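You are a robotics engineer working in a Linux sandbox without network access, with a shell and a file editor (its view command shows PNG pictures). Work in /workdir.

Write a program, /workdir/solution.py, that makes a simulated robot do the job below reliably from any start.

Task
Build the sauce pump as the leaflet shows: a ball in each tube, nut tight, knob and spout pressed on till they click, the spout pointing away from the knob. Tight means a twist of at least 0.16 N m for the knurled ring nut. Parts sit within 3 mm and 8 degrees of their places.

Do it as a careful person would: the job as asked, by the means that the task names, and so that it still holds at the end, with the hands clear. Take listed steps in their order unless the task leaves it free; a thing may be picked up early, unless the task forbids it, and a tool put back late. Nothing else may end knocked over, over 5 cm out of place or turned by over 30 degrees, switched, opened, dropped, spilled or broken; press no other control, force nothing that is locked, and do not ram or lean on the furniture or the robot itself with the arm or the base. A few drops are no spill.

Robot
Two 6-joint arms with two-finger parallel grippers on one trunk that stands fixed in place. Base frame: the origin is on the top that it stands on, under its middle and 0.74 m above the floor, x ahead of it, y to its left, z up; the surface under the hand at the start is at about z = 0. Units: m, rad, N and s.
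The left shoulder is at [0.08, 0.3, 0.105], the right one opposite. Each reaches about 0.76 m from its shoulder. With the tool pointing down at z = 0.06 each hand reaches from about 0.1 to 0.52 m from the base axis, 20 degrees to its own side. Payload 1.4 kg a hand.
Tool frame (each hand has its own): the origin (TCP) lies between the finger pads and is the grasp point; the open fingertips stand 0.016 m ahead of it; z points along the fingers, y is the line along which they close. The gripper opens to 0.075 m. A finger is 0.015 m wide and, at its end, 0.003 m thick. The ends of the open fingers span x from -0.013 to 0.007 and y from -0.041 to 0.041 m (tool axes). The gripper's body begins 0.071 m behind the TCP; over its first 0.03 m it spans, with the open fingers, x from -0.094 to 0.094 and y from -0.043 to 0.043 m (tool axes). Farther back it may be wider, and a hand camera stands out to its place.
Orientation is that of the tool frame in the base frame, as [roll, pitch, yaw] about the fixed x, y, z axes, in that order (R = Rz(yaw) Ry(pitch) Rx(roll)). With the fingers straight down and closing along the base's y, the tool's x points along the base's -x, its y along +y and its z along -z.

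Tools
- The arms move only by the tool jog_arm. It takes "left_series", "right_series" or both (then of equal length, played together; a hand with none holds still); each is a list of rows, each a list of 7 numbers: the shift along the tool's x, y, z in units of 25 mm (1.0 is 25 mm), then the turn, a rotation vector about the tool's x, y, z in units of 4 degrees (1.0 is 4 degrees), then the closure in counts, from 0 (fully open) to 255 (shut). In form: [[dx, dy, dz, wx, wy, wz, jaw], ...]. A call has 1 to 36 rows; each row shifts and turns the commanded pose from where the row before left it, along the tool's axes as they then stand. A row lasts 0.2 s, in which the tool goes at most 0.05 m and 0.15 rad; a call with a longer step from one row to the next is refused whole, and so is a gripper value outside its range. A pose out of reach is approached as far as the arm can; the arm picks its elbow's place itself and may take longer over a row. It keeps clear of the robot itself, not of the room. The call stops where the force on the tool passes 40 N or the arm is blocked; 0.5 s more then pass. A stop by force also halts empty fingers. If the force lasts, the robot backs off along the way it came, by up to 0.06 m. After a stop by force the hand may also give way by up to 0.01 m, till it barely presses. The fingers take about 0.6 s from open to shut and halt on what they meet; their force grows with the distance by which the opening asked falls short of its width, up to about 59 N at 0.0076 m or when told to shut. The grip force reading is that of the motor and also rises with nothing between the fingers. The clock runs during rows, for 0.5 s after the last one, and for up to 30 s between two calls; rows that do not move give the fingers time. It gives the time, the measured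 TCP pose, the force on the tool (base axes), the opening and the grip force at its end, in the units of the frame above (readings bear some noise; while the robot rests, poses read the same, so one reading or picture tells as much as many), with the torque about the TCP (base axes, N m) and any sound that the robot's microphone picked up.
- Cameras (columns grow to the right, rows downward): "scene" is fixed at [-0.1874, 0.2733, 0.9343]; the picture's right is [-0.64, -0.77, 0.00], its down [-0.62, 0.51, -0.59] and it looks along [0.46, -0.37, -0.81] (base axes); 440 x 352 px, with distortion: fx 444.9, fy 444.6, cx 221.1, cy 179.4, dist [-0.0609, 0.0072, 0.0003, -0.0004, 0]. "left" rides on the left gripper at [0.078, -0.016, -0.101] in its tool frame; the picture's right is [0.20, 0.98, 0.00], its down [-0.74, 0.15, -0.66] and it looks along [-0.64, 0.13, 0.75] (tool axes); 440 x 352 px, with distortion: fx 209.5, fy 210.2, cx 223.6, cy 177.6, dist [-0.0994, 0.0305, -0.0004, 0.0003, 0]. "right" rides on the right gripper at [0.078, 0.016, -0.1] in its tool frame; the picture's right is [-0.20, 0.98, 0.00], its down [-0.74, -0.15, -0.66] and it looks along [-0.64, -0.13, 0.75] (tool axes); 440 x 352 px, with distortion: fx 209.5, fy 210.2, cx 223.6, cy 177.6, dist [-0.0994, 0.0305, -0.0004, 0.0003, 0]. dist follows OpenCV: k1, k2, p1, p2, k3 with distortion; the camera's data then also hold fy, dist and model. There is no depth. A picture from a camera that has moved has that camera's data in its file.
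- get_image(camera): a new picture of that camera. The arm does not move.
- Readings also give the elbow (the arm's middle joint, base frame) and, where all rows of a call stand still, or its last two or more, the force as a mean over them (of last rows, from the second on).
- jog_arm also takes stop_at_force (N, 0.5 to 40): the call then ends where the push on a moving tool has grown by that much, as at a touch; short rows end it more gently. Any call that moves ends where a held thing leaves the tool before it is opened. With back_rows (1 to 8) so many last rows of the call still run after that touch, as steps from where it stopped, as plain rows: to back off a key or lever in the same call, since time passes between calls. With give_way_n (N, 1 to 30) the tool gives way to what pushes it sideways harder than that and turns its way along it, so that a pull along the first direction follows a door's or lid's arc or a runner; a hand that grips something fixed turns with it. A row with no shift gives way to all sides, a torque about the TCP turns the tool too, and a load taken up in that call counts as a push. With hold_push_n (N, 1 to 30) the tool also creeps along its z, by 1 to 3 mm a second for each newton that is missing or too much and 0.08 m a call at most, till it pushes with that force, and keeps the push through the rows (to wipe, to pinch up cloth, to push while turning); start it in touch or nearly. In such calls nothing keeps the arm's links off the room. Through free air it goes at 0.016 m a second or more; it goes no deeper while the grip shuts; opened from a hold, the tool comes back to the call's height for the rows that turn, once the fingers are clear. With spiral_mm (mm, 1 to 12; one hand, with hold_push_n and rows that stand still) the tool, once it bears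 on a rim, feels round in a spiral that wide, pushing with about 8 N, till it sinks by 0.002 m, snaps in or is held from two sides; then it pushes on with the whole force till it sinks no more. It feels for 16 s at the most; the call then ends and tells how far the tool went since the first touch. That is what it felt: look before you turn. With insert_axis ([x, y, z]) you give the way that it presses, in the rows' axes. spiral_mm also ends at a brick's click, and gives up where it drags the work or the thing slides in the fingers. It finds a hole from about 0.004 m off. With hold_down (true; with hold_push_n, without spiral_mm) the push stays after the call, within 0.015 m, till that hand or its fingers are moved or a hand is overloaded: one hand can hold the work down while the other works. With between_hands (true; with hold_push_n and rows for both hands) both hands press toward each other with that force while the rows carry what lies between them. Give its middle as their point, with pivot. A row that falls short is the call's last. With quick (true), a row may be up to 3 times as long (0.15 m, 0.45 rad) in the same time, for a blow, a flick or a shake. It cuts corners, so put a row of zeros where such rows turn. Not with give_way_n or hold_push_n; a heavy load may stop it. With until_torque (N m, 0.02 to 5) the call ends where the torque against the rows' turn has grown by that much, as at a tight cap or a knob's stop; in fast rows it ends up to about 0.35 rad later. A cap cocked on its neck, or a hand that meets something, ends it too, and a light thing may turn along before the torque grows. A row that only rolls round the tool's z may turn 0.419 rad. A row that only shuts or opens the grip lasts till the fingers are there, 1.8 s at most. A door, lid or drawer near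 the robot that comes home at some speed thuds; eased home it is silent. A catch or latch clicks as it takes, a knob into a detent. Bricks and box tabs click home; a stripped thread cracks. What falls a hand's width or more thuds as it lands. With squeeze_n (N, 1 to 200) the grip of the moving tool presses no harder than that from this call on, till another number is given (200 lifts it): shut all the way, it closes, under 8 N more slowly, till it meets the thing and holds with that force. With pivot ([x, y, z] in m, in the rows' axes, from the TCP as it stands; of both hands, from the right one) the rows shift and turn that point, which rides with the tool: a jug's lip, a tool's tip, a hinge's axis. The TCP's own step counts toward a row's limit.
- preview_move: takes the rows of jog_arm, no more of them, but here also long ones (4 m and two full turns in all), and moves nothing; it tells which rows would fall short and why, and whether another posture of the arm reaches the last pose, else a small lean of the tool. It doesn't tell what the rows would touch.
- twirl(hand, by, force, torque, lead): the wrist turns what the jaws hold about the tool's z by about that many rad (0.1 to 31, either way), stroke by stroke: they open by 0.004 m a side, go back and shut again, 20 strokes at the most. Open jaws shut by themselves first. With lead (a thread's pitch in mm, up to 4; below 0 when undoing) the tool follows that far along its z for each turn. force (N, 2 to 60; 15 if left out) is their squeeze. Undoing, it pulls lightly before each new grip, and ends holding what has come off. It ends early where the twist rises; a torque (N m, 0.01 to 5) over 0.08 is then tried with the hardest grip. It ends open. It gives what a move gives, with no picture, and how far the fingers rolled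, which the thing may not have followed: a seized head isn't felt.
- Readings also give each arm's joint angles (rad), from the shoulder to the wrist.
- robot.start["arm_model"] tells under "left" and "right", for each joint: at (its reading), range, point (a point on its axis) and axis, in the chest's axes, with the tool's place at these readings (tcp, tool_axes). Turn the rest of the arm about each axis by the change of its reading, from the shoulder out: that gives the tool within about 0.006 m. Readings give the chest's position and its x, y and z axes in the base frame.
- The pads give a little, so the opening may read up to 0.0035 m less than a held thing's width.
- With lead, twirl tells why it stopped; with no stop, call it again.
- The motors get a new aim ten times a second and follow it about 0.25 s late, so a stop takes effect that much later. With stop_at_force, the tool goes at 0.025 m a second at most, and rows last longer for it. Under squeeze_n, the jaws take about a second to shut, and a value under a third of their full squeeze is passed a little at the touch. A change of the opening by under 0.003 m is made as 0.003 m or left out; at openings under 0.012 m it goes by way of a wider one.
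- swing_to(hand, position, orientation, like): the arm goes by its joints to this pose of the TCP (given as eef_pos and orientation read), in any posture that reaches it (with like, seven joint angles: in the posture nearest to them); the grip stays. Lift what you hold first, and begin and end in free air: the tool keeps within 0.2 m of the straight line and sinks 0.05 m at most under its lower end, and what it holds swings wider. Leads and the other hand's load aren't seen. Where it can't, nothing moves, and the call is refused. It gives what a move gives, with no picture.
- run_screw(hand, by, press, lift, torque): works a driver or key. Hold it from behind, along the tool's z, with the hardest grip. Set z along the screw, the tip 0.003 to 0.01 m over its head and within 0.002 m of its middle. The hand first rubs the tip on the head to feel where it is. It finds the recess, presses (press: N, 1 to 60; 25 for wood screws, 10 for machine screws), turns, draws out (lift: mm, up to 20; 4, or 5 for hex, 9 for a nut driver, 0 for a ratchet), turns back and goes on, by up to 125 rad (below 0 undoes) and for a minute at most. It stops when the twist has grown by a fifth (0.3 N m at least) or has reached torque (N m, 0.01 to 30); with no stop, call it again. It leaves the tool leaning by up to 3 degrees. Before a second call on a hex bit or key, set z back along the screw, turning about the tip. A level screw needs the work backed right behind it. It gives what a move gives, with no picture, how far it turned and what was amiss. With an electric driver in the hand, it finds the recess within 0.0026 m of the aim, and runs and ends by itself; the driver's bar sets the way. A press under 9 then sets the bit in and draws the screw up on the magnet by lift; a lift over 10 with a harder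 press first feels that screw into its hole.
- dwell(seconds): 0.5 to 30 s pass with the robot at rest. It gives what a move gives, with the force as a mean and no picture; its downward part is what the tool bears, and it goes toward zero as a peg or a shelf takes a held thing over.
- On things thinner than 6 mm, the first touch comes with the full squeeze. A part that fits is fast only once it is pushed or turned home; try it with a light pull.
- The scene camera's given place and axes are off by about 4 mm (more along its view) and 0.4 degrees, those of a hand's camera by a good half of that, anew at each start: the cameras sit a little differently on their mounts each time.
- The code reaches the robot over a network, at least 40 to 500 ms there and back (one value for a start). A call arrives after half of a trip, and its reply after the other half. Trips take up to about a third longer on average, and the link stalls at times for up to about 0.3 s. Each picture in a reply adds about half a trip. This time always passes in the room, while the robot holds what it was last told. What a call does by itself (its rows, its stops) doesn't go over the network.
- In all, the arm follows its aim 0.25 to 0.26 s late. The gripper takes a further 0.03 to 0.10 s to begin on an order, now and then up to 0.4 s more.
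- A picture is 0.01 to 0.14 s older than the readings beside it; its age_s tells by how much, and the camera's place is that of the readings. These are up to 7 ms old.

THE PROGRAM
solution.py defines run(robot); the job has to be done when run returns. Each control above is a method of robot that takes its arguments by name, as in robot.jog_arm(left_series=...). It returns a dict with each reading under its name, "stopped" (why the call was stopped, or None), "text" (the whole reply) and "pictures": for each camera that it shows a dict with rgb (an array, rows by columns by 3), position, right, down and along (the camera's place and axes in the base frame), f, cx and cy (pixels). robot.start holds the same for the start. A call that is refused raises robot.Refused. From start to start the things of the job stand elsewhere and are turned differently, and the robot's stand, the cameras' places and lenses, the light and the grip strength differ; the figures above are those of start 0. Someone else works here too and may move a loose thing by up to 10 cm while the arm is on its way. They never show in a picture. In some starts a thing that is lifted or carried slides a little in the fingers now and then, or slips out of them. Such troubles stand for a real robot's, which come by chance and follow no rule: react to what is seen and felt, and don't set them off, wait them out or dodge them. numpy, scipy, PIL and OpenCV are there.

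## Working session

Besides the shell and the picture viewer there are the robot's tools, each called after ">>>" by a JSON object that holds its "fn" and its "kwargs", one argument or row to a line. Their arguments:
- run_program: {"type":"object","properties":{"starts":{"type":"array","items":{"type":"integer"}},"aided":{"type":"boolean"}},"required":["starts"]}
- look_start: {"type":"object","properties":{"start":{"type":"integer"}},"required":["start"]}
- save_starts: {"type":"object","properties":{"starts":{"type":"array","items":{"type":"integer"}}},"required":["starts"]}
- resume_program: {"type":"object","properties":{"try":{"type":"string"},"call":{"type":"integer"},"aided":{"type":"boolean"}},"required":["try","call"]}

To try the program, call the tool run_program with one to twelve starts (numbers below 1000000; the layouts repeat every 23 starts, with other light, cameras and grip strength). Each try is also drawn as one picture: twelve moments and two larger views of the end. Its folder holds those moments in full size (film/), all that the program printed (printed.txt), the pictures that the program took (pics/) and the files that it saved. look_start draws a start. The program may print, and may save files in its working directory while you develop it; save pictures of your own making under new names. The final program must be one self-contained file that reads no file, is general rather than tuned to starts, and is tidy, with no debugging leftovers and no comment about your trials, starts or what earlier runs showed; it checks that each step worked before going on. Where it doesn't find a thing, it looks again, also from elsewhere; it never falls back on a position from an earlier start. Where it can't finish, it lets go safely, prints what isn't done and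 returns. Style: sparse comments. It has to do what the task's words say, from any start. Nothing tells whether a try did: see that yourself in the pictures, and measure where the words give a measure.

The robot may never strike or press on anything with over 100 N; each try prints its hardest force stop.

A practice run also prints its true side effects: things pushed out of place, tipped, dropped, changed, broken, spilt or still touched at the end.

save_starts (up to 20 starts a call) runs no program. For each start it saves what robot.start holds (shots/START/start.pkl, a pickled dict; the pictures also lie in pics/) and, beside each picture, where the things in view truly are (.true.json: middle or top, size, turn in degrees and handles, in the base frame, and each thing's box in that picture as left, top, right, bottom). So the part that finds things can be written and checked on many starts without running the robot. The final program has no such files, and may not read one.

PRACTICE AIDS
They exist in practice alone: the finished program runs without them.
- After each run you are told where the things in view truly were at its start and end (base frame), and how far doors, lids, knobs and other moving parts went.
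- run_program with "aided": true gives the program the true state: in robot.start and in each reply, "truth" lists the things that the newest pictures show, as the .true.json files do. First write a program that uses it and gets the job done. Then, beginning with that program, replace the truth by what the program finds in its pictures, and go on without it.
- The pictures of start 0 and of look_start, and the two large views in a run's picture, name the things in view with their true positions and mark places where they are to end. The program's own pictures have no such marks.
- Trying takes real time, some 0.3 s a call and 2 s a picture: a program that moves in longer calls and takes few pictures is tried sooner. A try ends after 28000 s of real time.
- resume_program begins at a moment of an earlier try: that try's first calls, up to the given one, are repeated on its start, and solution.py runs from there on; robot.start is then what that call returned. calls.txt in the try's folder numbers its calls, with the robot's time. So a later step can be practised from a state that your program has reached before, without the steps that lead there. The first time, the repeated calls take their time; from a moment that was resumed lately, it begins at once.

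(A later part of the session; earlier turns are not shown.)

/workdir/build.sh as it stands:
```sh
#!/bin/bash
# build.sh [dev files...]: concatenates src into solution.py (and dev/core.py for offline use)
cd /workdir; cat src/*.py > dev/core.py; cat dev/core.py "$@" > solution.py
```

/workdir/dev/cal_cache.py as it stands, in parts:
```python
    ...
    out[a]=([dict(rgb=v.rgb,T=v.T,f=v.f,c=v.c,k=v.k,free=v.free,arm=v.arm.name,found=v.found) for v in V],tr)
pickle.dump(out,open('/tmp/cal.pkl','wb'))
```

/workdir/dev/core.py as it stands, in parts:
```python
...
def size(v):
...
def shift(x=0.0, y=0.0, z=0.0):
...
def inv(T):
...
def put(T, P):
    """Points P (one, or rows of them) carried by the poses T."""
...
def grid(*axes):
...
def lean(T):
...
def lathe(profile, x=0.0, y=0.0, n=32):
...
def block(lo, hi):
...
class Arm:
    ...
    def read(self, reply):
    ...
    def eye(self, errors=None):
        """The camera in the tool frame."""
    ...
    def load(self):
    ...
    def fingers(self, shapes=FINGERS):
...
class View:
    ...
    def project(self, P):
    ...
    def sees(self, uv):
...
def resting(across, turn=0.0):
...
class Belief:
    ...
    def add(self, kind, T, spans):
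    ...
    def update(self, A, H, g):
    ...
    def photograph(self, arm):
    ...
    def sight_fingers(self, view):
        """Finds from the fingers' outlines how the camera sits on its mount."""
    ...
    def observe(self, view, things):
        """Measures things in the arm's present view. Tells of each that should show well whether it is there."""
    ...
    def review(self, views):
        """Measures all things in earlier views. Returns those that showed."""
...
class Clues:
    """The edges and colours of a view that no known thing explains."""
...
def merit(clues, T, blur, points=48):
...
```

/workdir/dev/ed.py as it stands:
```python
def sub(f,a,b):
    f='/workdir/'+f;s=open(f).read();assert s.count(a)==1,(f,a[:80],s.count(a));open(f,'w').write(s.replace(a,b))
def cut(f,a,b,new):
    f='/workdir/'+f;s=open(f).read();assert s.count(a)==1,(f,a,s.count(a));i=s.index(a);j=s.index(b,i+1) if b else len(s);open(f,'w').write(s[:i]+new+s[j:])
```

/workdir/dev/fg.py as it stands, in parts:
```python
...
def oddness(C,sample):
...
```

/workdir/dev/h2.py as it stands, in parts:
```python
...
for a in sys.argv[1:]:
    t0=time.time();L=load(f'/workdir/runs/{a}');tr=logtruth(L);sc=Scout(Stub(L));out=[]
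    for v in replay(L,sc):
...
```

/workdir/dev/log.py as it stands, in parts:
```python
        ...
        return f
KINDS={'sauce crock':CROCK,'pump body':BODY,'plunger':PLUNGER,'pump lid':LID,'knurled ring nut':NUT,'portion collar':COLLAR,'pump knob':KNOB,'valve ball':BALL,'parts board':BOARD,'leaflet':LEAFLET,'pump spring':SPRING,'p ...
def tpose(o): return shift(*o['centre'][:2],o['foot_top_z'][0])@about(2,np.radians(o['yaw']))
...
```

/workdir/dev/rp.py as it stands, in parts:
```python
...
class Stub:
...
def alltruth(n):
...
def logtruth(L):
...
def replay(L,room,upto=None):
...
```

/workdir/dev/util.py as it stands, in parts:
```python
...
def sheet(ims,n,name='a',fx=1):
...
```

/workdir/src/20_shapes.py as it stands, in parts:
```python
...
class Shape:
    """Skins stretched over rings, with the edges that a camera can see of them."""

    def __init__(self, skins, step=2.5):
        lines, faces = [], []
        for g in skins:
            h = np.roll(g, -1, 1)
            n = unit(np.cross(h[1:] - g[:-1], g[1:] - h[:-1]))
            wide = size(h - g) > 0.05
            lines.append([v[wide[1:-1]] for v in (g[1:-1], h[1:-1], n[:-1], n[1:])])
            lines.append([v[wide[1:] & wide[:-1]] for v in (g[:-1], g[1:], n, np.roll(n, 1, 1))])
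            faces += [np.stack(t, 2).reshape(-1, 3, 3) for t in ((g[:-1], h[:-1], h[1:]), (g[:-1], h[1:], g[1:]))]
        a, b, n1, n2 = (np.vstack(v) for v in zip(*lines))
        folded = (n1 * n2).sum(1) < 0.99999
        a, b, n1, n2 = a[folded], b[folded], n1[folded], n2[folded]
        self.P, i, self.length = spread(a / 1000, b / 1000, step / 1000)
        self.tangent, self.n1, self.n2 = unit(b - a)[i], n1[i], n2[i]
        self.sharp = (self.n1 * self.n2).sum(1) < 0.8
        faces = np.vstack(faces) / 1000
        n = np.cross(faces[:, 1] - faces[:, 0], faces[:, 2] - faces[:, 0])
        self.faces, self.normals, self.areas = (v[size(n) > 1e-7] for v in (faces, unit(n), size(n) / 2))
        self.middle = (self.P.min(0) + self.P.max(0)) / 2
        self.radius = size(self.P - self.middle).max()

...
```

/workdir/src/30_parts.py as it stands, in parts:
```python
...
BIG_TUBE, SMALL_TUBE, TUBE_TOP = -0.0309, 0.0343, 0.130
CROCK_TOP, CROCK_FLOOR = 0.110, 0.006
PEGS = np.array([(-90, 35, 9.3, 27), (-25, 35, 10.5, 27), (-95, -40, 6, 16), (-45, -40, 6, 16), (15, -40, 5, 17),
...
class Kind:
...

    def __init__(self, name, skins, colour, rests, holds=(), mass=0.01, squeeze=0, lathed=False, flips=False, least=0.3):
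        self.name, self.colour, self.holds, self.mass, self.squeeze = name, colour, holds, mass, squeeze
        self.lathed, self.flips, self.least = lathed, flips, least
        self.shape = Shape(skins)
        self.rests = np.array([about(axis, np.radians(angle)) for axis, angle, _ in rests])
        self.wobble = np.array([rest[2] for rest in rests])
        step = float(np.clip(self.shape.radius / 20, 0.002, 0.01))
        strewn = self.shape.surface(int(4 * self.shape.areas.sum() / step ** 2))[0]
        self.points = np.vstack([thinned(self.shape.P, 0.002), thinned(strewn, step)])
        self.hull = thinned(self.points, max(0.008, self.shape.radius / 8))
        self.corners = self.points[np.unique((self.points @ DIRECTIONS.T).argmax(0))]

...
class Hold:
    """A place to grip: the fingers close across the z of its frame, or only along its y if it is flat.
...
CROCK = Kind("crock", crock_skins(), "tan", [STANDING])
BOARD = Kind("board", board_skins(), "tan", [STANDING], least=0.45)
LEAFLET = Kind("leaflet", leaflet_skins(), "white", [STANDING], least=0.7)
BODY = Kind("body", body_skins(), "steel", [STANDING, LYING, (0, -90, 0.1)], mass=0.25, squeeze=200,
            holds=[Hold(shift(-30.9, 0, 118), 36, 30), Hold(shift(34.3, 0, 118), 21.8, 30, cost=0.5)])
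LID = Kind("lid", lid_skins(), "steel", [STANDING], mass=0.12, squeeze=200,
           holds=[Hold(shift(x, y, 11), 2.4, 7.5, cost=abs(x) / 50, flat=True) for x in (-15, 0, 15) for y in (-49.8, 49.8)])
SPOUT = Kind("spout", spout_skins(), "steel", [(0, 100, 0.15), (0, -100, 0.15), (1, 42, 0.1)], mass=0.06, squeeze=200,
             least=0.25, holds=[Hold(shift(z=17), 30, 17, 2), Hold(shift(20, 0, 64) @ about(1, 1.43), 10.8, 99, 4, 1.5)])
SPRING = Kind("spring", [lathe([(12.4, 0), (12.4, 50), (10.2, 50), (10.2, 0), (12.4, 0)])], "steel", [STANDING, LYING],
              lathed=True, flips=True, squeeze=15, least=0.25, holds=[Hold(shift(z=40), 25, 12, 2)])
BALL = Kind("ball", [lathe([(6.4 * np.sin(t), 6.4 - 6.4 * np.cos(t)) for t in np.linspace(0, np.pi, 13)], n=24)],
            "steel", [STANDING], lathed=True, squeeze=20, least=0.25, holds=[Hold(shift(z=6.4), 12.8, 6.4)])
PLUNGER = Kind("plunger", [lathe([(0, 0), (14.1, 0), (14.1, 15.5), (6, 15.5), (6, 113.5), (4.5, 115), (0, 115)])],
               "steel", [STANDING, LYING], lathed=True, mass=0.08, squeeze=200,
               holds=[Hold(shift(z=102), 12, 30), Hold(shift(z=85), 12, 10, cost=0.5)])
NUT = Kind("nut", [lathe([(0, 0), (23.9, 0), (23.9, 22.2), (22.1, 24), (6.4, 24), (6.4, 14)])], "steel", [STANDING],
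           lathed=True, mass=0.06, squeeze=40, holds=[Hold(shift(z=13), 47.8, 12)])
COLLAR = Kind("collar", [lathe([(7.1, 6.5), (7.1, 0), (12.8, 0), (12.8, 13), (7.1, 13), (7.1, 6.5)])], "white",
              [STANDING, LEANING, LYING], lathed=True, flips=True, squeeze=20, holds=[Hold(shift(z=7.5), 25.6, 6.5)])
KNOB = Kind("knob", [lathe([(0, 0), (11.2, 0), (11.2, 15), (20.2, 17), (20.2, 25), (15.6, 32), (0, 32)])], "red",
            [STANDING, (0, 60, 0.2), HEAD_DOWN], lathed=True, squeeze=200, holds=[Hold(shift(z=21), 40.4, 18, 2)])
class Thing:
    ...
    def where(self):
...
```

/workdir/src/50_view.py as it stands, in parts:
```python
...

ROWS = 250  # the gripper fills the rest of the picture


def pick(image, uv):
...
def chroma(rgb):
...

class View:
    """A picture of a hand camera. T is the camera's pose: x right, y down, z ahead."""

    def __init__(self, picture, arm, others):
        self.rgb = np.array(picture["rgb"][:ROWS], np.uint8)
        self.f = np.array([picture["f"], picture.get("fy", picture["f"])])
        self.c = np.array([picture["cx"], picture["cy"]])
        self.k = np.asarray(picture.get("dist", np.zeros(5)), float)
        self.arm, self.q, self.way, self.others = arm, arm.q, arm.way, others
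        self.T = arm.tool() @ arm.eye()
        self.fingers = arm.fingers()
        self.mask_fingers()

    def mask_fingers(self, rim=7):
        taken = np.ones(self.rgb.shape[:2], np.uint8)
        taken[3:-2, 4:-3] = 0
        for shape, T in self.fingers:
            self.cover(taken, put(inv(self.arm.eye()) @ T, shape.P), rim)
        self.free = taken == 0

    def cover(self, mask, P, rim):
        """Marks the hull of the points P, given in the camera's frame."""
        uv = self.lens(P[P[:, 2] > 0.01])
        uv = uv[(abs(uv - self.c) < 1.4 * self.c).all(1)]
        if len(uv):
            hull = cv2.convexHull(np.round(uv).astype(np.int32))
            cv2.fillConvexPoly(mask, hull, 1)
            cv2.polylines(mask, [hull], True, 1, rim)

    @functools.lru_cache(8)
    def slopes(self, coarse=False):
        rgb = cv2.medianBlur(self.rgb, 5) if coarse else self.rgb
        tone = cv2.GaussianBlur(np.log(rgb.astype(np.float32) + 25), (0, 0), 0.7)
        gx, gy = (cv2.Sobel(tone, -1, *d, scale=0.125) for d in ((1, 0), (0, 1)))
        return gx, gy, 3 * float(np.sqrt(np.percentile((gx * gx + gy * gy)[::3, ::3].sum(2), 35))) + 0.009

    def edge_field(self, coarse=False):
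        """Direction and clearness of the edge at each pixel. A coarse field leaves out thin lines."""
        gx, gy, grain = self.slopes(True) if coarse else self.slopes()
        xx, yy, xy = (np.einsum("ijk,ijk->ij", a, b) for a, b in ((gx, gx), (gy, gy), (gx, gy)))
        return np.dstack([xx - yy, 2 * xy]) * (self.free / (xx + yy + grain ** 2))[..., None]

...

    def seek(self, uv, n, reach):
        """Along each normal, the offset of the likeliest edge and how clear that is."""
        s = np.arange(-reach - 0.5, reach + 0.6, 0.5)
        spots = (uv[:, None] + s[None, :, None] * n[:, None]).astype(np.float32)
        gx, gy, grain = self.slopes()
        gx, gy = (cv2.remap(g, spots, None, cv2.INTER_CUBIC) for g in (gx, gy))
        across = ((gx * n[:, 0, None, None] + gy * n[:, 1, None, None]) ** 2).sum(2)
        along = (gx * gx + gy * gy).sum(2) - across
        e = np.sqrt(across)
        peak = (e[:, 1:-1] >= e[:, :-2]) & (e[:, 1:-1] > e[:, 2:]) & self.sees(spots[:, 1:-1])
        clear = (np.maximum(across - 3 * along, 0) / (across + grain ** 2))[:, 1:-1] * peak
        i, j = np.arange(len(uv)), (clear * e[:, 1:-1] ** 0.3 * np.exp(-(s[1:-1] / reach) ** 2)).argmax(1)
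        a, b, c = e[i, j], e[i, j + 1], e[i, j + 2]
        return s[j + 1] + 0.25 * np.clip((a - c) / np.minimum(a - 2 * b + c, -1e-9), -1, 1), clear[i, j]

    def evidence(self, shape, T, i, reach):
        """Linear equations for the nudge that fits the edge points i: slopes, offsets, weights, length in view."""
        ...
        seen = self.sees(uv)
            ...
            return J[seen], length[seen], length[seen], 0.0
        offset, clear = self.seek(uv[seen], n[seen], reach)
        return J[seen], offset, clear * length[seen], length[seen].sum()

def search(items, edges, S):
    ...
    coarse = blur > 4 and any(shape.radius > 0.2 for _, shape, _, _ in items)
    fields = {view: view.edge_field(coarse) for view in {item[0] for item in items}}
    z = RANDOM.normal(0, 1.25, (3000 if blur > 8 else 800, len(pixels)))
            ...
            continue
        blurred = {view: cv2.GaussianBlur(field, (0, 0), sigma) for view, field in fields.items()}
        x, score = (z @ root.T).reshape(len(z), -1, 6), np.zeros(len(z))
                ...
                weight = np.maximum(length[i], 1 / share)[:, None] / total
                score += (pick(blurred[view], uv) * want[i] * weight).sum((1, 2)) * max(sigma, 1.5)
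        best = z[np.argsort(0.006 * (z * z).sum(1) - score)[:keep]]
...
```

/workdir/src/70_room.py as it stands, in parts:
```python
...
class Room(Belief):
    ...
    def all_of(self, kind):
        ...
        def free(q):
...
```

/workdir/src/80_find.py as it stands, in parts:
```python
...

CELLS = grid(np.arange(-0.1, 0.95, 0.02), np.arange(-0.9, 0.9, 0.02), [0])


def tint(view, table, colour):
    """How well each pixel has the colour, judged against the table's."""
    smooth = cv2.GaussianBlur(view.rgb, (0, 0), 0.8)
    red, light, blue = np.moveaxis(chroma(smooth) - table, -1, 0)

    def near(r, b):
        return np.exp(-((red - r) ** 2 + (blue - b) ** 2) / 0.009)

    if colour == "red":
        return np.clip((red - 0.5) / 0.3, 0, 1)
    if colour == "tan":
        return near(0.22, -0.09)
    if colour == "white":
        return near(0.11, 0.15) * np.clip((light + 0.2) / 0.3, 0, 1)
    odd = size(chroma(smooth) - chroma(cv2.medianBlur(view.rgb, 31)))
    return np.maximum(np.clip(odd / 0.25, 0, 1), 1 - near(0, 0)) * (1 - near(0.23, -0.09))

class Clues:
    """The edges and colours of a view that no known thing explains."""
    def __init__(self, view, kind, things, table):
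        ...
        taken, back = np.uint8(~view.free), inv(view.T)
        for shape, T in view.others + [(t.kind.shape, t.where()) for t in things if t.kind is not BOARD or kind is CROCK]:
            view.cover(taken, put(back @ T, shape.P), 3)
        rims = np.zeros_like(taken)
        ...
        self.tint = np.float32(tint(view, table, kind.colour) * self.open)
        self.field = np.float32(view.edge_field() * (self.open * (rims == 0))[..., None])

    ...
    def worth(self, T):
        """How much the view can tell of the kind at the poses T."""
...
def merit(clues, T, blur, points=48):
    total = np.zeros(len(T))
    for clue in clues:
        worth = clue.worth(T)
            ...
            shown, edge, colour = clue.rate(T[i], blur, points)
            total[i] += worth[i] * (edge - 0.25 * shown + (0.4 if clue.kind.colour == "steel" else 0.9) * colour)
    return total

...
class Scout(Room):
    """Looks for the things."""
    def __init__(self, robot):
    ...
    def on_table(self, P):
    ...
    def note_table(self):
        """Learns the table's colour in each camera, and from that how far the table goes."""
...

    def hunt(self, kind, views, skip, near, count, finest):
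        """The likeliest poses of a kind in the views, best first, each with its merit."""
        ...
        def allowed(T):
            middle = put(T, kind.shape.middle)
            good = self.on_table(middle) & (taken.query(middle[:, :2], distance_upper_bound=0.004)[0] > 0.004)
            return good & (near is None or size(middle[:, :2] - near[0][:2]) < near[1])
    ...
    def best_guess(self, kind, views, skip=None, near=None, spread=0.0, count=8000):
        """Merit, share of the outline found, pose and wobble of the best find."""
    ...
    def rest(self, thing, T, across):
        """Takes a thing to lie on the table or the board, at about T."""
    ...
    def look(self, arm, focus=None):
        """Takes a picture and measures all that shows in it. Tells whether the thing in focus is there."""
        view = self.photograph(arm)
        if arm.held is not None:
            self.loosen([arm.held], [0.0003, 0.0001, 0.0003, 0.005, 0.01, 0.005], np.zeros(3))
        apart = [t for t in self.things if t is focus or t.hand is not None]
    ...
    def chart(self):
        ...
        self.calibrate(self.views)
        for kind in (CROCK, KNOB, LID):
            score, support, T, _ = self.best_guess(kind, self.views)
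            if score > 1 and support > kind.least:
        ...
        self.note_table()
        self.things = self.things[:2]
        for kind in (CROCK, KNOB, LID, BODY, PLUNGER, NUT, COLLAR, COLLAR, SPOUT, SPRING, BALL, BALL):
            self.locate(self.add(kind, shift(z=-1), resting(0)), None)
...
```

View /workdir/v/a.png

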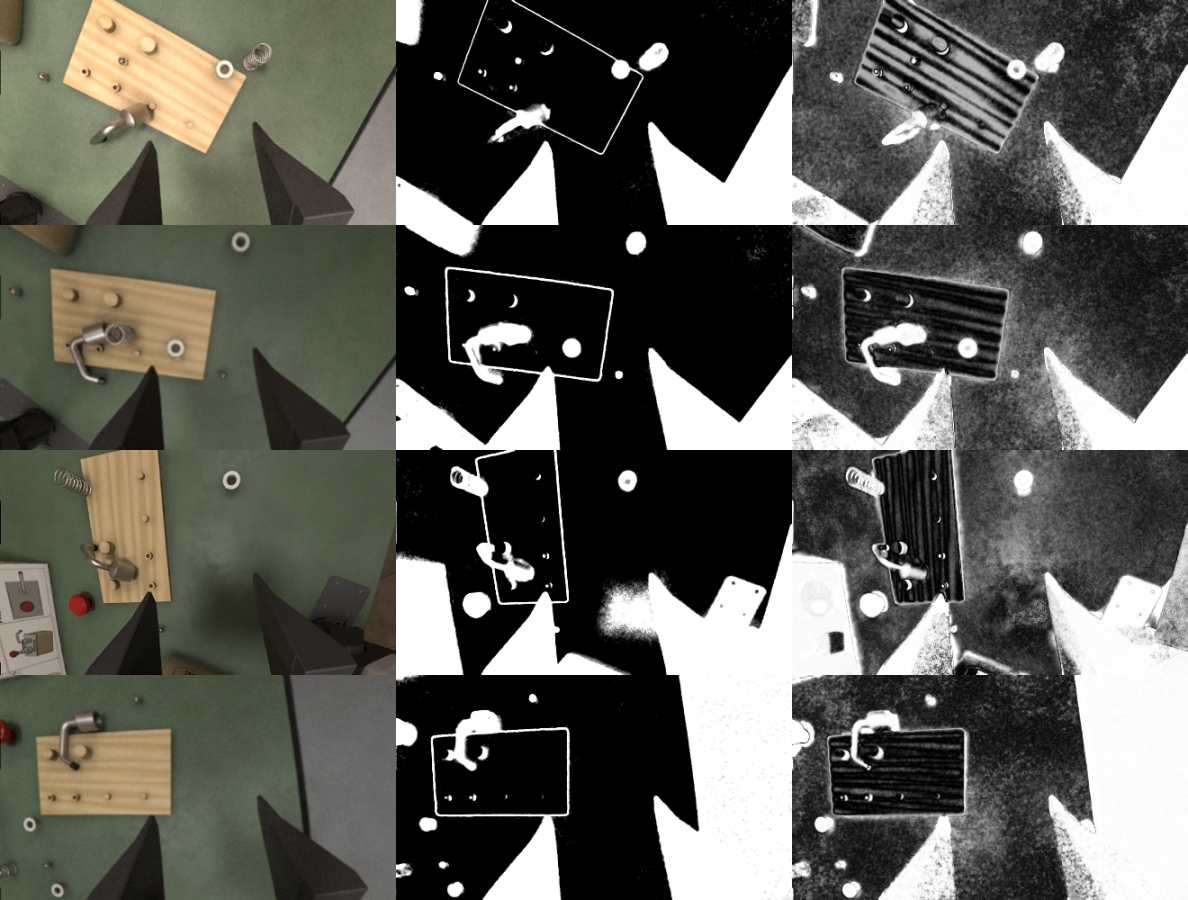

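```bash
cd /workdir && PYTHONPATH=dev python - <<'E'
from ed import *
# --- layers
sub('src/50_view.py','''class View:
    """A picture''','''def oddness(tone, sample):
    """In standard deviations, how far each pixel's colour is from those of the sample, whatever its shade."""
    X = tone[sample][::1 + sample.sum() // 4000]
    if len(X) < 60:
        return np.full(sample.shape, np.inf, np.float32)
    middle, S = np.median(X, 0), np.diag([0.06, 0.4, 0.06]) ** 2
    for _ in range(3):
        usual = X[((X - middle) @ np.linalg.inv(S) * (X - middle)).sum(1) < 7]
        middle, S = usual.mean(0), np.cov(usual.T) * 1.2 + np.diag([0.008, 0.1, 0.008]) ** 2
    off = tone - np.float32(middle)
    darker = np.minimum(off[..., 1], 0) ** 2
    square = np.einsum("ijk,ijk->ij", off @ np.float32(np.linalg.inv(S)), off) - 0.9 * darker / np.float32(S[1, 1])
    return np.sqrt(np.maximum(square, 0) / (1 + 2 * darker))


class View:
    """A picture''')
sub('src/50_view.py','''        self.fingers = arm.fingers()
        self.mask_fingers()
''','''        self.fingers = arm.fingers()
        self.matte = np.zeros(self.rgb.shape[:2], np.uint8)
        self.mask_fingers()

    def part_from_ground(self, table, board):
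        """Sets the matte: how surely each pixel shows neither the table nor the board."""
        tone, wood = chroma(cv2.GaussianBlur(self.rgb, (0, 0), 0.8)), np.zeros(self.free.shape, np.uint8)
        self.cover(wood, put(inv(self.T) @ board, BOARD.points), 1)
        inner, outer = cv2.erode(wood, np.ones((11, 11))) > 0, cv2.dilate(wood, np.ones((7, 7))) > 0
        like_table = size((tone - table)[..., ::2]) < 0.1
        like_wood = size((tone - table)[..., ::2] - TAN) < 0.15
        odd = np.where(inner, np.inf, oddness(tone, self.free & ~outer & like_table))
        if outer.any():
            odd = np.minimum(odd, np.where(outer, oddness(tone, self.free & inner & like_wood), np.inf))
            between = (tone - table)[..., ::2] - np.clip((tone - table)[..., ::2] @ TAN / (TAN @ TAN), 0, 1.3)[..., None] * TAN
            odd = np.minimum(odd, np.where(outer & ~inner, size(between) / 0.025, np.inf))
        self.matte = np.uint8(np.clip((odd - 2.5) / 3, 0, 1) * 255)
''')
sub('src/50_view.py','ROWS = 250  # the gripper fills the rest of the picture\n','ROWS = 250  # the gripper fills the rest of the picture\nTAN = np.array([0.23, -0.09])  # how much redder and bluer than the table the board and the crock are\n')
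sub('src/50_view.py','''        uv = uv[(abs(uv - self.c) < 1.4 * self.c).all(1)]''','''        uv = uv[(abs(uv - self.c) < beyond * self.c).all(1)]''')
sub('src/50_view.py','def cover(self, mask, P, rim):','def cover(self, mask, P, rim, beyond=3.0):')
sub('src/50_view.py','self.cover(taken, put(inv(self.arm.eye()) @ T, shape.P), rim)','self.cover(taken, put(inv(self.arm.eye()) @ T, shape.P), rim, 1.4)')
cut('src/50_view.py','    def slopes(self, coarse=False):','        gx, gy = (cv2.Sobel','''    def slopes(self, layer):
        """Gradients and grain of a layer: the picture as it is ("fine"), without thin lines ("coarse"), or its matte."""
        rgb = cv2.medianBlur(self.rgb, 5) if layer == "coarse" else self.rgb
        tone = np.dstack([self.matte / np.float32(900)] * 3) if layer == "matte" else np.log(rgb.astype(np.float32) + 25)
        tone = cv2.GaussianBlur(tone, (0, 0), 1.2 if layer == "matte" else 0.7)
''')
cut('src/50_view.py','    def edge_field(self, coarse=False):','        xx, yy, xy','''    def edge_field(self, layer="fine"):
        """Direction and clearness of the edge at each pixel."""
        gx, gy, grain = self.slopes(layer)
''')
sub('src/50_view.py','def seek(self, uv, n, reach):','def seek(self, uv, n, reach, layer):')
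sub('src/50_view.py','''        gx, gy, grain = self.slopes()
        gx, gy = (cv2.remap''','''        gx, gy, grain = self.slopes(layer)
        gx, gy = (cv2.remap''')
sub('src/50_view.py','self.seek(uv[seen], n[seen], reach)','self.seek(uv[seen], n[seen], reach, shape.layer)')
sub('src/50_view.py','''    fields = {view: view.edge_field(coarse) for view in {item[0] for item in items}}''','''    sources = [(view, "coarse" if coarse else shape.layer) for view, shape, _, _ in items]
    fields = {source: source[0].edge_field(source[1]) for source in set(sources)}''')
sub('src/50_view.py','{view: cv2.GaussianBlur(field, (0, 0), sigma) for view, field in fields.items()}','{source: cv2.GaussianBlur(field, (0, 0), sigma) for source, field in fields.items()}')
sub('src/50_view.py','pick(blurred[view], uv)','pick(blurred[sources[k]], uv)')
sub('src/20_shapes.py','''    def __init__(self, skins, step=2.5):
        lines, faces = [], []''','''    def __init__(self, skins, layer="fine", step=2.5):
        self.layer, lines, faces = layer, [], []''')
sub('src/30_parts.py','''squeeze=0, lathed=False, flips=False, least=0.3):''','''squeeze=0, lathed=False, flips=False, least=0.3,
                 layer="fine"):''')
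sub('src/30_parts.py','self.shape = Shape(skins)','self.shape = Shape(skins, layer)')
sub('src/30_parts.py','''lathed=True, squeeze=20, least=0.25, holds=[Hold(shift(z=6.4), 12.8, 6.4)])''','''lathed=True, squeeze=20, least=0.25, layer="matte", holds=[Hold(shift(z=6.4), 12.8, 6.4)])''')
sub('src/30_parts.py','CROCK_TOP, CROCK_FLOOR = 0.110, 0.006','CROCK_TOP, CROCK_FLOOR = 0.110, 0.008')
cut('src/80_find.py','def tint(view','class Clues','''def tint(view, table, colour):
    """How well each pixel has the colour, judged against the table's."""
    if colour == "steel":
        return view.matte / np.float32(255)
    red, light, blue = np.moveaxis(chroma(cv2.GaussianBlur(view.rgb, (0, 0), 0.8)) - table, -1, 0)

    def near(r, b):
        return np.exp(-((red - r) ** 2 + (blue - b) ** 2) / 0.009)

    if colour == "red":
        return np.clip((red - 0.5) / 0.3, 0, 1)
    return near(*TAN) if colour == "tan" else near(0.11, 0.15) * np.clip((light + 0.2) / 0.3, 0, 1)


''')
sub('src/80_find.py','view.edge_field() * (self.open','view.edge_field(kind.shape.layer) * (self.open')
sub('src/80_find.py','''(edge - 0.25 * shown + (0.4 if clue.kind.colour == "steel" else 0.9) * colour)
    return total''','''(edge - 0.25 * shown + 0.9 * colour)
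            weight[i] += worth[i] * shown
    return total / np.sqrt(weight * (weight + 2))''')
sub('src/80_find.py','''    total = np.zeros(len(T))
''','''    total, weight = np.zeros(len(T)), np.full(len(T), 0.5)
''')
sub('src/80_find.py','''            good = self.on_table(middle) &''','''            for crock in (t.T for t in known if t.kind is CROCK):
                middle[(abs(put(inv(crock), middle)[:, :2]) < [0.072, 0.047]).all(1)] = 0
            good = self.on_table(middle) &''')
sub('src/80_find.py','''        view = self.photograph(arm)
        if arm.held''','''        view = self.photograph(arm)
        self.part_from_ground([view])
        if arm.held''')
sub('src/80_find.py','''    def hunt(self''','''    def part_from_ground(self, views):
        for board in self.all_of(BOARD):
            for view in views:
                view.part_from_ground(self.table[view.arm], board.T)

    def hunt(self''')
sub('src/80_find.py','''        for kind in (CROCK, KNOB, LID):
''','''        self.part_from_ground(self.views)
        for kind in (CROCK, KNOB, LID):
''')
sub('src/80_find.py','''        self.things = self.things[:2]
''','''        self.part_from_ground(self.views)
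        self.things = self.things[:2]
''')
E
cat > dev/h3.py <<'E'
"""hunt test on calibrated logs: true finds vs best false find"""
from rp import *
import sys,time
KS=[globals()[k] for k in sys.argv[1].split(',')] if sys.argv[1]!='all' else (CROCK, KNOB, LID, BODY, PLUNGER, NUT, COLLAR, SPOUT, SPRING, BALL)
for a in sys.argv[2:]:
    t0=time.time();L=load(f'/workdir/runs/{a}');tr=logtruth(L);sc=Scout(Stub(L));out=[]
    for o in tr:
        if o['tilt']<3 and KINDS[o['name']] not in (SPRING,BALL): sc.add(KINDS[o['name']],tpose(o),resting(.0005,.006))
    for v in replay(L,sc):
        if v.arm.first_view is None: v.arm.first_view=v;v.arm.usable=True;sc.sight_fingers(v)
        sc.observe(v,sc.things);sc.views.append(v)
        if len(sc.views)==18: break
    sc.review(sc.views);sc.note_table();sc.part_from_ground(sc.views)
    order=[LEAFLET,BOARD,CROCK, KNOB, LID, BODY, PLUNGER, NUT, COLLAR, SPOUT, SPRING, BALL]
    sc.things=[t for t in sc.things if t.kind not in KS]
    for kind in KS:
        O=[o for o in tr if KINDS[o['name']] is kind];s_=kind.name[:3]
        for k in range(len(O)+1):
            s,sup,T,_=sc.best_guess(kind,sc.views,None,None,count=6000 if kind.lathed else 14000)
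            if T is None: s_+=' none';continue
            c=put(T,kind.shape.middle);e=min([size(c[:2]-o['centre'][:2]) for o in O],default=1)*1000
            ok=e<(12 if kind is SPOUT else 6)
            s_+=f" {'' if ok else 'x' if k==len(O) else 'XX'}{s*100:.0f}/{sup*100:.0f}"
            if ok: sc.rest(sc.add(kind,T,resting(0)),T,.003)
        out.append(s_)
    print(a[9:],' | '.join(out),round(time.time()-t0),flush=True)
E
./build.sh; export OMP_NUM_THREADS=1 OPENBLAS_NUM_THREADS=1; cd dev; (python h3.py all 014_start{0,1,3,5} 013_start{0,1,3} > /tmp/a.txt 2>&1 &  python h3.py all 013_start{4..11} > /tmp/b.txt 2>&1; wait); cat /tmp/a.txt /tmp/b.txt
```

```text
0 cro 58/73 x3/35 | kno 62/62 none | lid 72/65 x40/47 | bod 46/60 XX27/20 x21/17 | plu 40/66 x22/21 | nut 64/64 x5/13 | col 40/76 42/74 x9/43 | spo 28/44 x14/19 | spr XX18/47 x35/25 | bal XX15/33 XX15/33 x15/33 29
1 cro 41/49 x1/7 | kno 57/56 none | lid 68/66 x32/34 | bod 38/64 XX12/13 x18/21 | plu 32/55 x21/30 | nut 54/55 x9/15 | col 43/60 42/56 x22/41 | spo 32/35 x16/21 | spr 40/43 x18/45 | bal 35/51 XX24/42 x24/42 23
3 cro 39/57 x4/31 | kno 62/61 none | lid 64/62 x28/38 | bod 31/60 x31/27 | plu 41/67 x24/22 | nut 57/64 x9/16 | col 36/74 33/67 x9/26 | spo XX15/33 x15/24 | spr 33/34 x30/46 | bal 36/44 XX21/43 x22/43 20
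5 cro 56/60 none | kno 61/62 none | lid 73/64 x15/41 | bod 42/53 x20/16 | plu 36/61 x18/20 | nut 56/61 x7/17 | col 59/68 38/68 x24/40 | spo 37/39 x11/45 | spr 34/37 x17/28 | bal 56/62 39/63 x11/32 21
0 cro 60/63 x5/20 | kno 51/46 x0/35 | lid 63/60 x26/37 | bod 43/64 x21/19 | plu 39/71 x15/33 | nut 52/65 x10/20 | col 38/78 40/72 x4/46 | spo 23/45 x11/24 | spr XX23/49 x21/43 | bal XX10/22 XX9/21 x10/21 21
1 cro 46/60 x3/29 | kno 53/55 x2/33 | lid 72/74 x39/31 | bod 38/64 x18/18 | plu 33/59 x18/25 | nut 54/63 x4/17 | col 52/66 53/57 x20/41 | spo 40/36 x17/18 | spr 34/41 x43/34 | bal 21/61 XX12/43 x11/44 21
3 cro 47/62 x3/35 | kno 49/57 none | lid 60/55 x24/41 | bod 36/67 x18/16 | plu 42/68 x19/22 | nut 48/63 x8/22 | col 27/71 26/65 none | spo XX13/15 x8/37 | spr XX39/36 36/37 | bal 27/48 XX11/24 x11/25 21
4 cro 61/58 none | kno 57/56 none | lid 68/66 x33/38 | bod 35/66 x20/21 | plu 34/64 x21/28 | nut 56/66 x8/41 | col 45/71 34/57 x24/36 | spo 23/35 x23/35 | spr XX30/52 30/40 | bal 38/59 38/51 x17/32 29
5 cro 45/61 x6/14 | kno 52/58 x9/26 | lid 69/65 x16/14 | bod 34/64 x15/38 | plu 40/67 x15/51 | nut 56/70 x11/28 | col 35/76 39/63 x8/28 | spo 30/30 x14/49 | spr XX33/52 x34/52 | bal 57/80 39/70 x13/40 23
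6 cro 35/65 x1/17 | kno 51/58 x2/38 | lid 57/57 x13/42 | bod 35/69 x11/10 | plu 25/61 x19/13 | nut 55/60 x7/22 | col 44/70 24/69 x13/25 | spo 31/41 x18/28 | spr XX29/29 x13/45 | bal 33/51 28/43 x9/35 21
7 cro 57/69 x1/20 | kno 57/59 x1/33 | lid 67/63 x21/45 | bod 48/74 x23/19 | plu 47/67 x19/24 | nut 60/64 x7/41 | col 35/79 26/64 x10/42 | spo 39/42 x11/37 | spr XX21/59 33/41 | bal 12/39 XX12/36 x12/34 21
8 cro 58/58 none | kno 57/57 none | lid 60/58 x24/37 | bod 37/55 x12/11 | plu 39/61 x18/23 | nut 58/60 x9/16 | col 35/70 39/55 x8/38 | spo 14/40 x11/28 | spr XX35/30 x28/30 | bal 62/88 44/73 x15/30 22
9 cro 49/64 x3/24 | kno 49/62 none | lid 57/57 x11/25 | bod 37/58 x9/11 | plu 33/63 x22/29 | nut 57/56 x9/16 | col 38/72 31/75 x1/33 | spo XX10/17 x8/24 | spr 27/39 x21/39 | bal 30/57 17/35 x14/32 21
10 cro 55/65 none | kno 52/60 x1/32 | lid 64/62 x6/14 | bod 34/69 x13/11 | plu 38/65 x15/24 | nut 40/65 x12/12 | col 35/80 28/67 none | spo XX12/21 x11/20 | spr 27/36 x13/26 | bal 56/84 36/41 x17/33 21
11 cro 58/68 none | kno 64/61 none | lid 64/57 x30/41 | bod 45/56 x19/22 | plu 44/61 x14/28 | nut 62/58 x5/12 | col 35/58 26/51 x9/28 | spo 47/38 x9/23 | spr 38/39 x25/32 | bal 37/49 14/19 x11/32 23
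```

```bash
cd /workdir/dev && python - <<'E'
s=open('h3.py').read()
s=s.replace("""{sup*100:.0f}"\n""","""{sup*100:.0f}"+('' if ok else f'@{c[0]*1000:.0f},{c[1]*1000:.0f}l{np.degrees(lean(T)):.0f}')
            if not ok and k<len(O) and kind is BALL:
                cl=[Clues(v,kind,sc.things,sc.table[v.arm]) for v in sc.views];s_+=str((merit(cl,np.array([tpose(o) for o in O]),1.2)*100).round())
""")
open('h3.py','w').write(s)
E
export OMP_NUM_THREADS=1 OPENBLAS_NUM_THREADS=1; (python h3.py SPOUT,SPRING,BALL 014_start{0,1,3} 013_start{0,1,3} > /tmp/a.txt 2>&1 &  python h3.py SPOUT,SPRING,BALL 013_start{4..10} > /tmp/b.txt 2>&1; wait); cat /tmp/a.txt /tmp/b.txt; python -c "
from rp import *
for n in (3,9,10,21,22): print(n,[(o['centre'],o['yaw'],o['tilt'],o['foot_top_z'],o['size']) for o in alltruth(n) if o['name']=='pump spout'])"
```

```text
0 spo 27/48 x19/37@62,390l71 | spr XX23/25@543,180l125 x54/36@524,162l87 | bal XX16/33@88,389l0[-7. -7.] XX16/33@88,389l0[-7. -7.] x16/32@88,389l0 8
1 spo 34/35 x13/19@-36,76l131 | spr 40/43 x35/40@526,97l100 | bal 37/51 XX25/43@87,207l0[3. 3.] x25/43@87,207l0 7
3 spo XX26/33@532,123l97 x15/19@556,175l55 | spr 33/33 x16/40@83,-375l90 | bal 36/44 XX21/44@87,209l0[-11.   5.] x20/43@87,209l0 7
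0 spo 26/44 x14/27@0,70l69 | spr XX15/40@-48,89l68 x15/36@-43,70l64 | bal XX10/21@83,207l0[ -4. -13.] XX9/22@83,207l0[ -4. -13.] x9/21@83,207l0 7
1 spo 39/34 x10/14@643,-277l103 | spr 35/41 x18/63@686,-275l104 | bal 24/59 XX13/44@86,-391l0[-5.  3.] x13/43@86,-391l0 7
3 spo XX16/23@548,189l61 x13/21@-28,-74l73 | spr 36/35 x36/27@524,171l107 | bal 28/50 XX12/25@85,-394l0[-13.   6.] x12/25@85,-394l0 7
4 spo 24/36 x21/25@519,121l82 | spr 30/39 x19/47@51,209l90 | bal 37/58 39/50 x18/32@88,208l0 7
5 spo 32/35 x14/37@189,420l128 | spr 33/41 x23/44@68,212l90 | bal 58/80 39/71 x13/40@87,-394l0 7
6 spo 26/46 x16/34@-35,72l102 | spr XX20/47@82,-378l78 x14/61@-27,-112l105 | bal 31/50 27/47 x21/22@86,-394l0 7
7 spo 35/44 x7/23@558,161l109 | spr 33/41 x26/51@74,-393l104 | bal 13/36 XX12/37@-6,-134l0[1. 5.] x17/30@407,-484l0 7
8 spo XX11/21@-47,63l108 x17/19@-26,73l137 | spr XX35/31@526,165l91 18/34 | bal 62/89 44/73 x22/46@221,-336l0 8
9 spo XX15/26@557,150l55 x17/15@-32,-74l101 | spr 25/40 x16/45@53,-206l81 | bal 28/57 19/35 x14/32@87,-206l0 7
10 spo XX12/20@-53,96l133 x19/16@541,144l67 | spr 26/36 x13/50@-25,-97l106 | bal 55/84 35/41 x17/33@86,-393l0 7
3 [([0.296, -0.361, 0.025], 159.0, 45, [-0.035, 0.085], [0.094, 0.03, 0.076])]
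9 [([0.454, -0.305, 0.03], -15.0, 37, [-0.029, 0.088], [0.094, 0.03, 0.076])]
10 [([0.385, -0.404, 0.025], -166.0, 45, [-0.035, 0.085], [0.094, 0.03, 0.076])]
21 [([0.398, -0.363, 0.03], 151.0, 37, [-0.029, 0.088], [0.094, 0.03, 0.076])]
22 [([0.403, -0.402, 0.025], 147.0, 45, [-0.035, 0.085], [0.094, 0.03, 0.076])]
```

```bash
cd /workdir/dev && cat > fg.py <<'E'
from rp import *
D=pickle.load(open('/tmp/cal.pkl','rb'))
def mk(d):
    v=View.__new__(View);v.__dict__.update(d);v.others=[];return v
ims=[]
for a in ('013_start0','013_start3','013_start9','013_start7','013_start11','013_start1'):
    V,tr=D[a];B=[tpose(o) for o in tr if o['name']=='parts board'][0]
    V=[mk(d) for d in V if d['found'] and d['arm']=='right'];cells=grid(np.arange(.1,.5,.02),np.arange(-.45,.45,.02),[0]);t=np.median(np.vstack([chroma(pick(v.rgb,v.project(cells)))[v.sees(v.project(cells))] for v in V]),0);P=put(B,BOARD.hull)
    v=max(V,key=lambda v:v.sees(v.project(P)).mean()-2*size(v.T[:3,3]-B[:3,3]))
    v.part_from_ground(t,B);u=np.clip(v.project(B[None,:3,3])[0].astype(int),[130,100],[310,150]);s=np.s_[u[1]-100:u[1]+100,u[0]-130:u[0]+130]
    ims+=[v.rgb[s],np.dstack([v.matte]*3)[s]]
sheet(ims,4,fx=1)
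E
python fg.py
```

```text
(no output)
```

View /workdir/v/a.png

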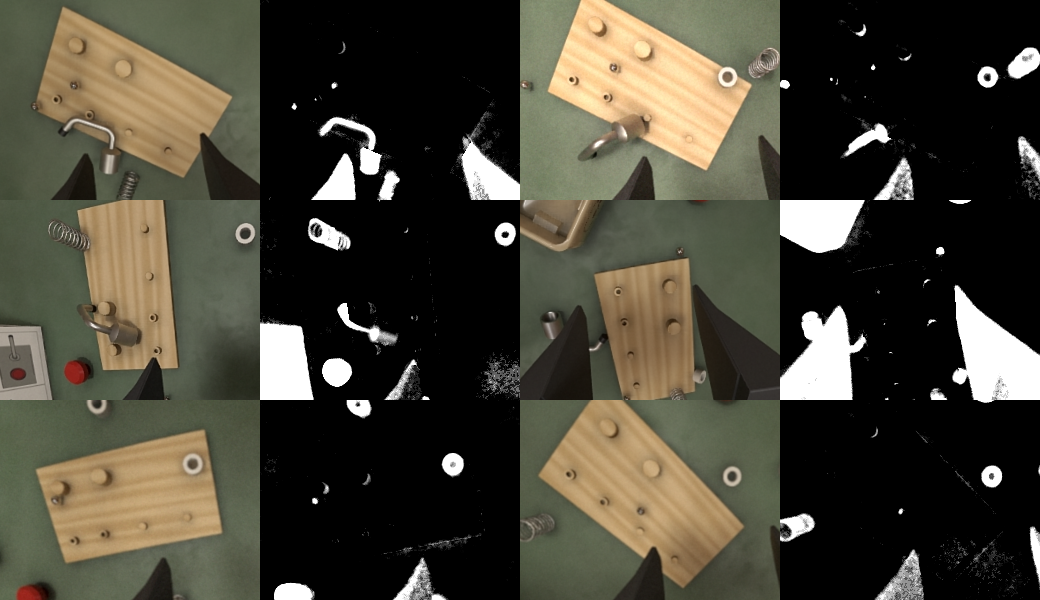

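```bash
cd /workdir && PYTHONPATH=dev python - <<'E'
from ed import *
sub('src/50_view.py','''def oddness(tone, sample):
    """In standard deviations, how far each pixel's colour is from those of the sample, whatever its shade."""''','''def oddness(tone, light, sample):
    """In standard deviations, how far each pixel's colour is from those of the sample, under the light round it."""''')
cut('src/50_view.py','    off = tone - np.float32(middle)','\n\nclass View','''    shade = np.minimum(light - middle[1], 0)
    off = np.float32(tone - middle - shade[..., None] * S[1] / S[1, 1])
    return np.sqrt(np.einsum("ijk,ijk->ij", off @ np.float32(np.linalg.inv(S)), off) / (1 + 3 * shade ** 2))
''')
sub('src/50_view.py','oddness(tone, self.free & ~outer','oddness(tone, light, self.free & ~outer')
sub('src/50_view.py','oddness(tone, self.free & inner','oddness(tone, light, self.free & inner')
sub('src/50_view.py','''        like_table =''','''        light = np.log(cv2.medianBlur(self.rgb[..., 1].copy(), 45) + np.float32(8))
        like_table =''')
sub('src/80_find.py','''        for shape, T in view.others + [(t.kind.shape, t.where()) for t in things if t.kind is not BOARD or kind is CROCK]:
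''','''        known = [(t.kind.shape, t.where()) for t in things if t.kind is not BOARD or kind is CROCK]
        for shape, T in view.others + FIXTURES + known + [(PROP, t.T) for t in things if t.kind is LEAFLET]:
''')
sub('src/80_find.py','''CELLS = grid(np.arange(-0.1, 0.95, 0.02), np.arange(-0.9, 0.9, 0.02), [0])
''','''CELLS = grid(np.arange(-0.1, 0.95, 0.02), np.arange(-0.9, 0.9, 0.02), [0])
PROP = Shape([block((-215, -96, 0), (215, 110, 5)), block((-215, 50, 255), (215, 60, 265))], step=10)
FIXTURES = [(Shape([skin], step=8), np.eye(4)) for skin in (
    lathe([(72, 0), (72, 20)]), lathe([(34, 0), (34, 300)], -20),
    *(block((20, y - 104, 0), (100, y + 104, 14)) for y in (-300, 300)),
    *(lathe([(45, 0), (45, 120)], 60, y) for y in (-300, 300)))]
''')
E
./build.sh; cd dev; python fg.py; export OMP_NUM_THREADS=1 OPENBLAS_NUM_THREADS=1; (python h3.py SPOUT,SPRING,BALL 014_start{0,1,3} 013_start{0,1,3,11} > /tmp/a.txt 2>&1 &  python h3.py SPOUT,SPRING,BALL 013_start{4..10} > /tmp/b.txt 2>&1; wait); cat /tmp/a.txt /tmp/b.txt
```

```text
0 spo 28/43 x14/20@398,-715l123 | spr 21/35 x29/14@569,192l122 | bal XX11/59@475,-365l0[27. -6.] XX11/58@474,-366l0[27. -6.] x11/58@475,-365l0 9
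1 spo 42/36 x13/46@-40,-76l74 | spr 42/43 x19/29@107,416l53 | bal 40/56 XX12/32@-16,133l0[17.  4.] x12/32@-16,133l0 8
3 spo XX24/22@582,184l31 x11/14@570,167l43 | spr 32/34 x16/20@585,182l114 | bal 42/47 27/23 x11/34@-12,137l0 9
0 spo 27/44 x14/29@194,-773l74 | spr 14/42 x14/21@-6,81l0 | bal 33/23 XX9/19@15,86l0[  9. -14.] x9/19@15,87l0 8
1 spo 45/37 x21/16@588,117l37 | spr 40/40 x15/25@588,109l85 | bal 31/71 31/21 x10/18@151,433l0 8
3 spo XX13/25@583,183l84 x13/27@-31,-90l83 | spr 36/35 x11/44@-14,-96l88 | bal 32/53 22/20 x11/25@-13,137l0 8
11 spo 45/38 x12/10@51,-404l103 | spr 36/38 x6/20@-2,-76l0 | bal 35/54 20/36 x0/0@-43,165l0 8
4 spo 26/36 x9/25@-37,96l79 | spr 34/39 x13/57@-27,116l90 | bal 42/65 40/57 x13/31@-14,139l0 7
5 spo 34/37 x15/39@210,412l81 | spr 36/41 x12/30@-17,-100l80 | bal 62/79 40/73 x11/11@16,-90l0 7
6 spo 33/36 x12/19@45,-423l48 | spr XX11/45@-24,-114l95 13/35 | bal 38/62 33/58 x11/32@-12,139l0 8
7 spo 42/42 x7/25@-25,404l81 | spr 34/41 x9/80@-20,-114l94 | bal XX18/30@408,-484l0[ 1. 11.] XX18/30@408,-484l0[ 1. 11.] x18/30@408,-484l0 8
8 spo 15/40 x8/21@-26,75l69 | spr 17/35 x13/26@5,-81l76 | bal 65/90 49/79 x11/35@-10,-137l0 7
9 spo XX16/14@-27,82l80 x13/19@70,-511l59 | spr 26/39 x17/31@421,-293l105 | bal 26/71 20/35 x13/24@402,-286l0 8
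10 spo XX9/20@-29,76l65 15/51 | spr 30/37 x12/20@-2,-92l69 | bal 61/85 38/44 x10/33@-20,146l0 8
```

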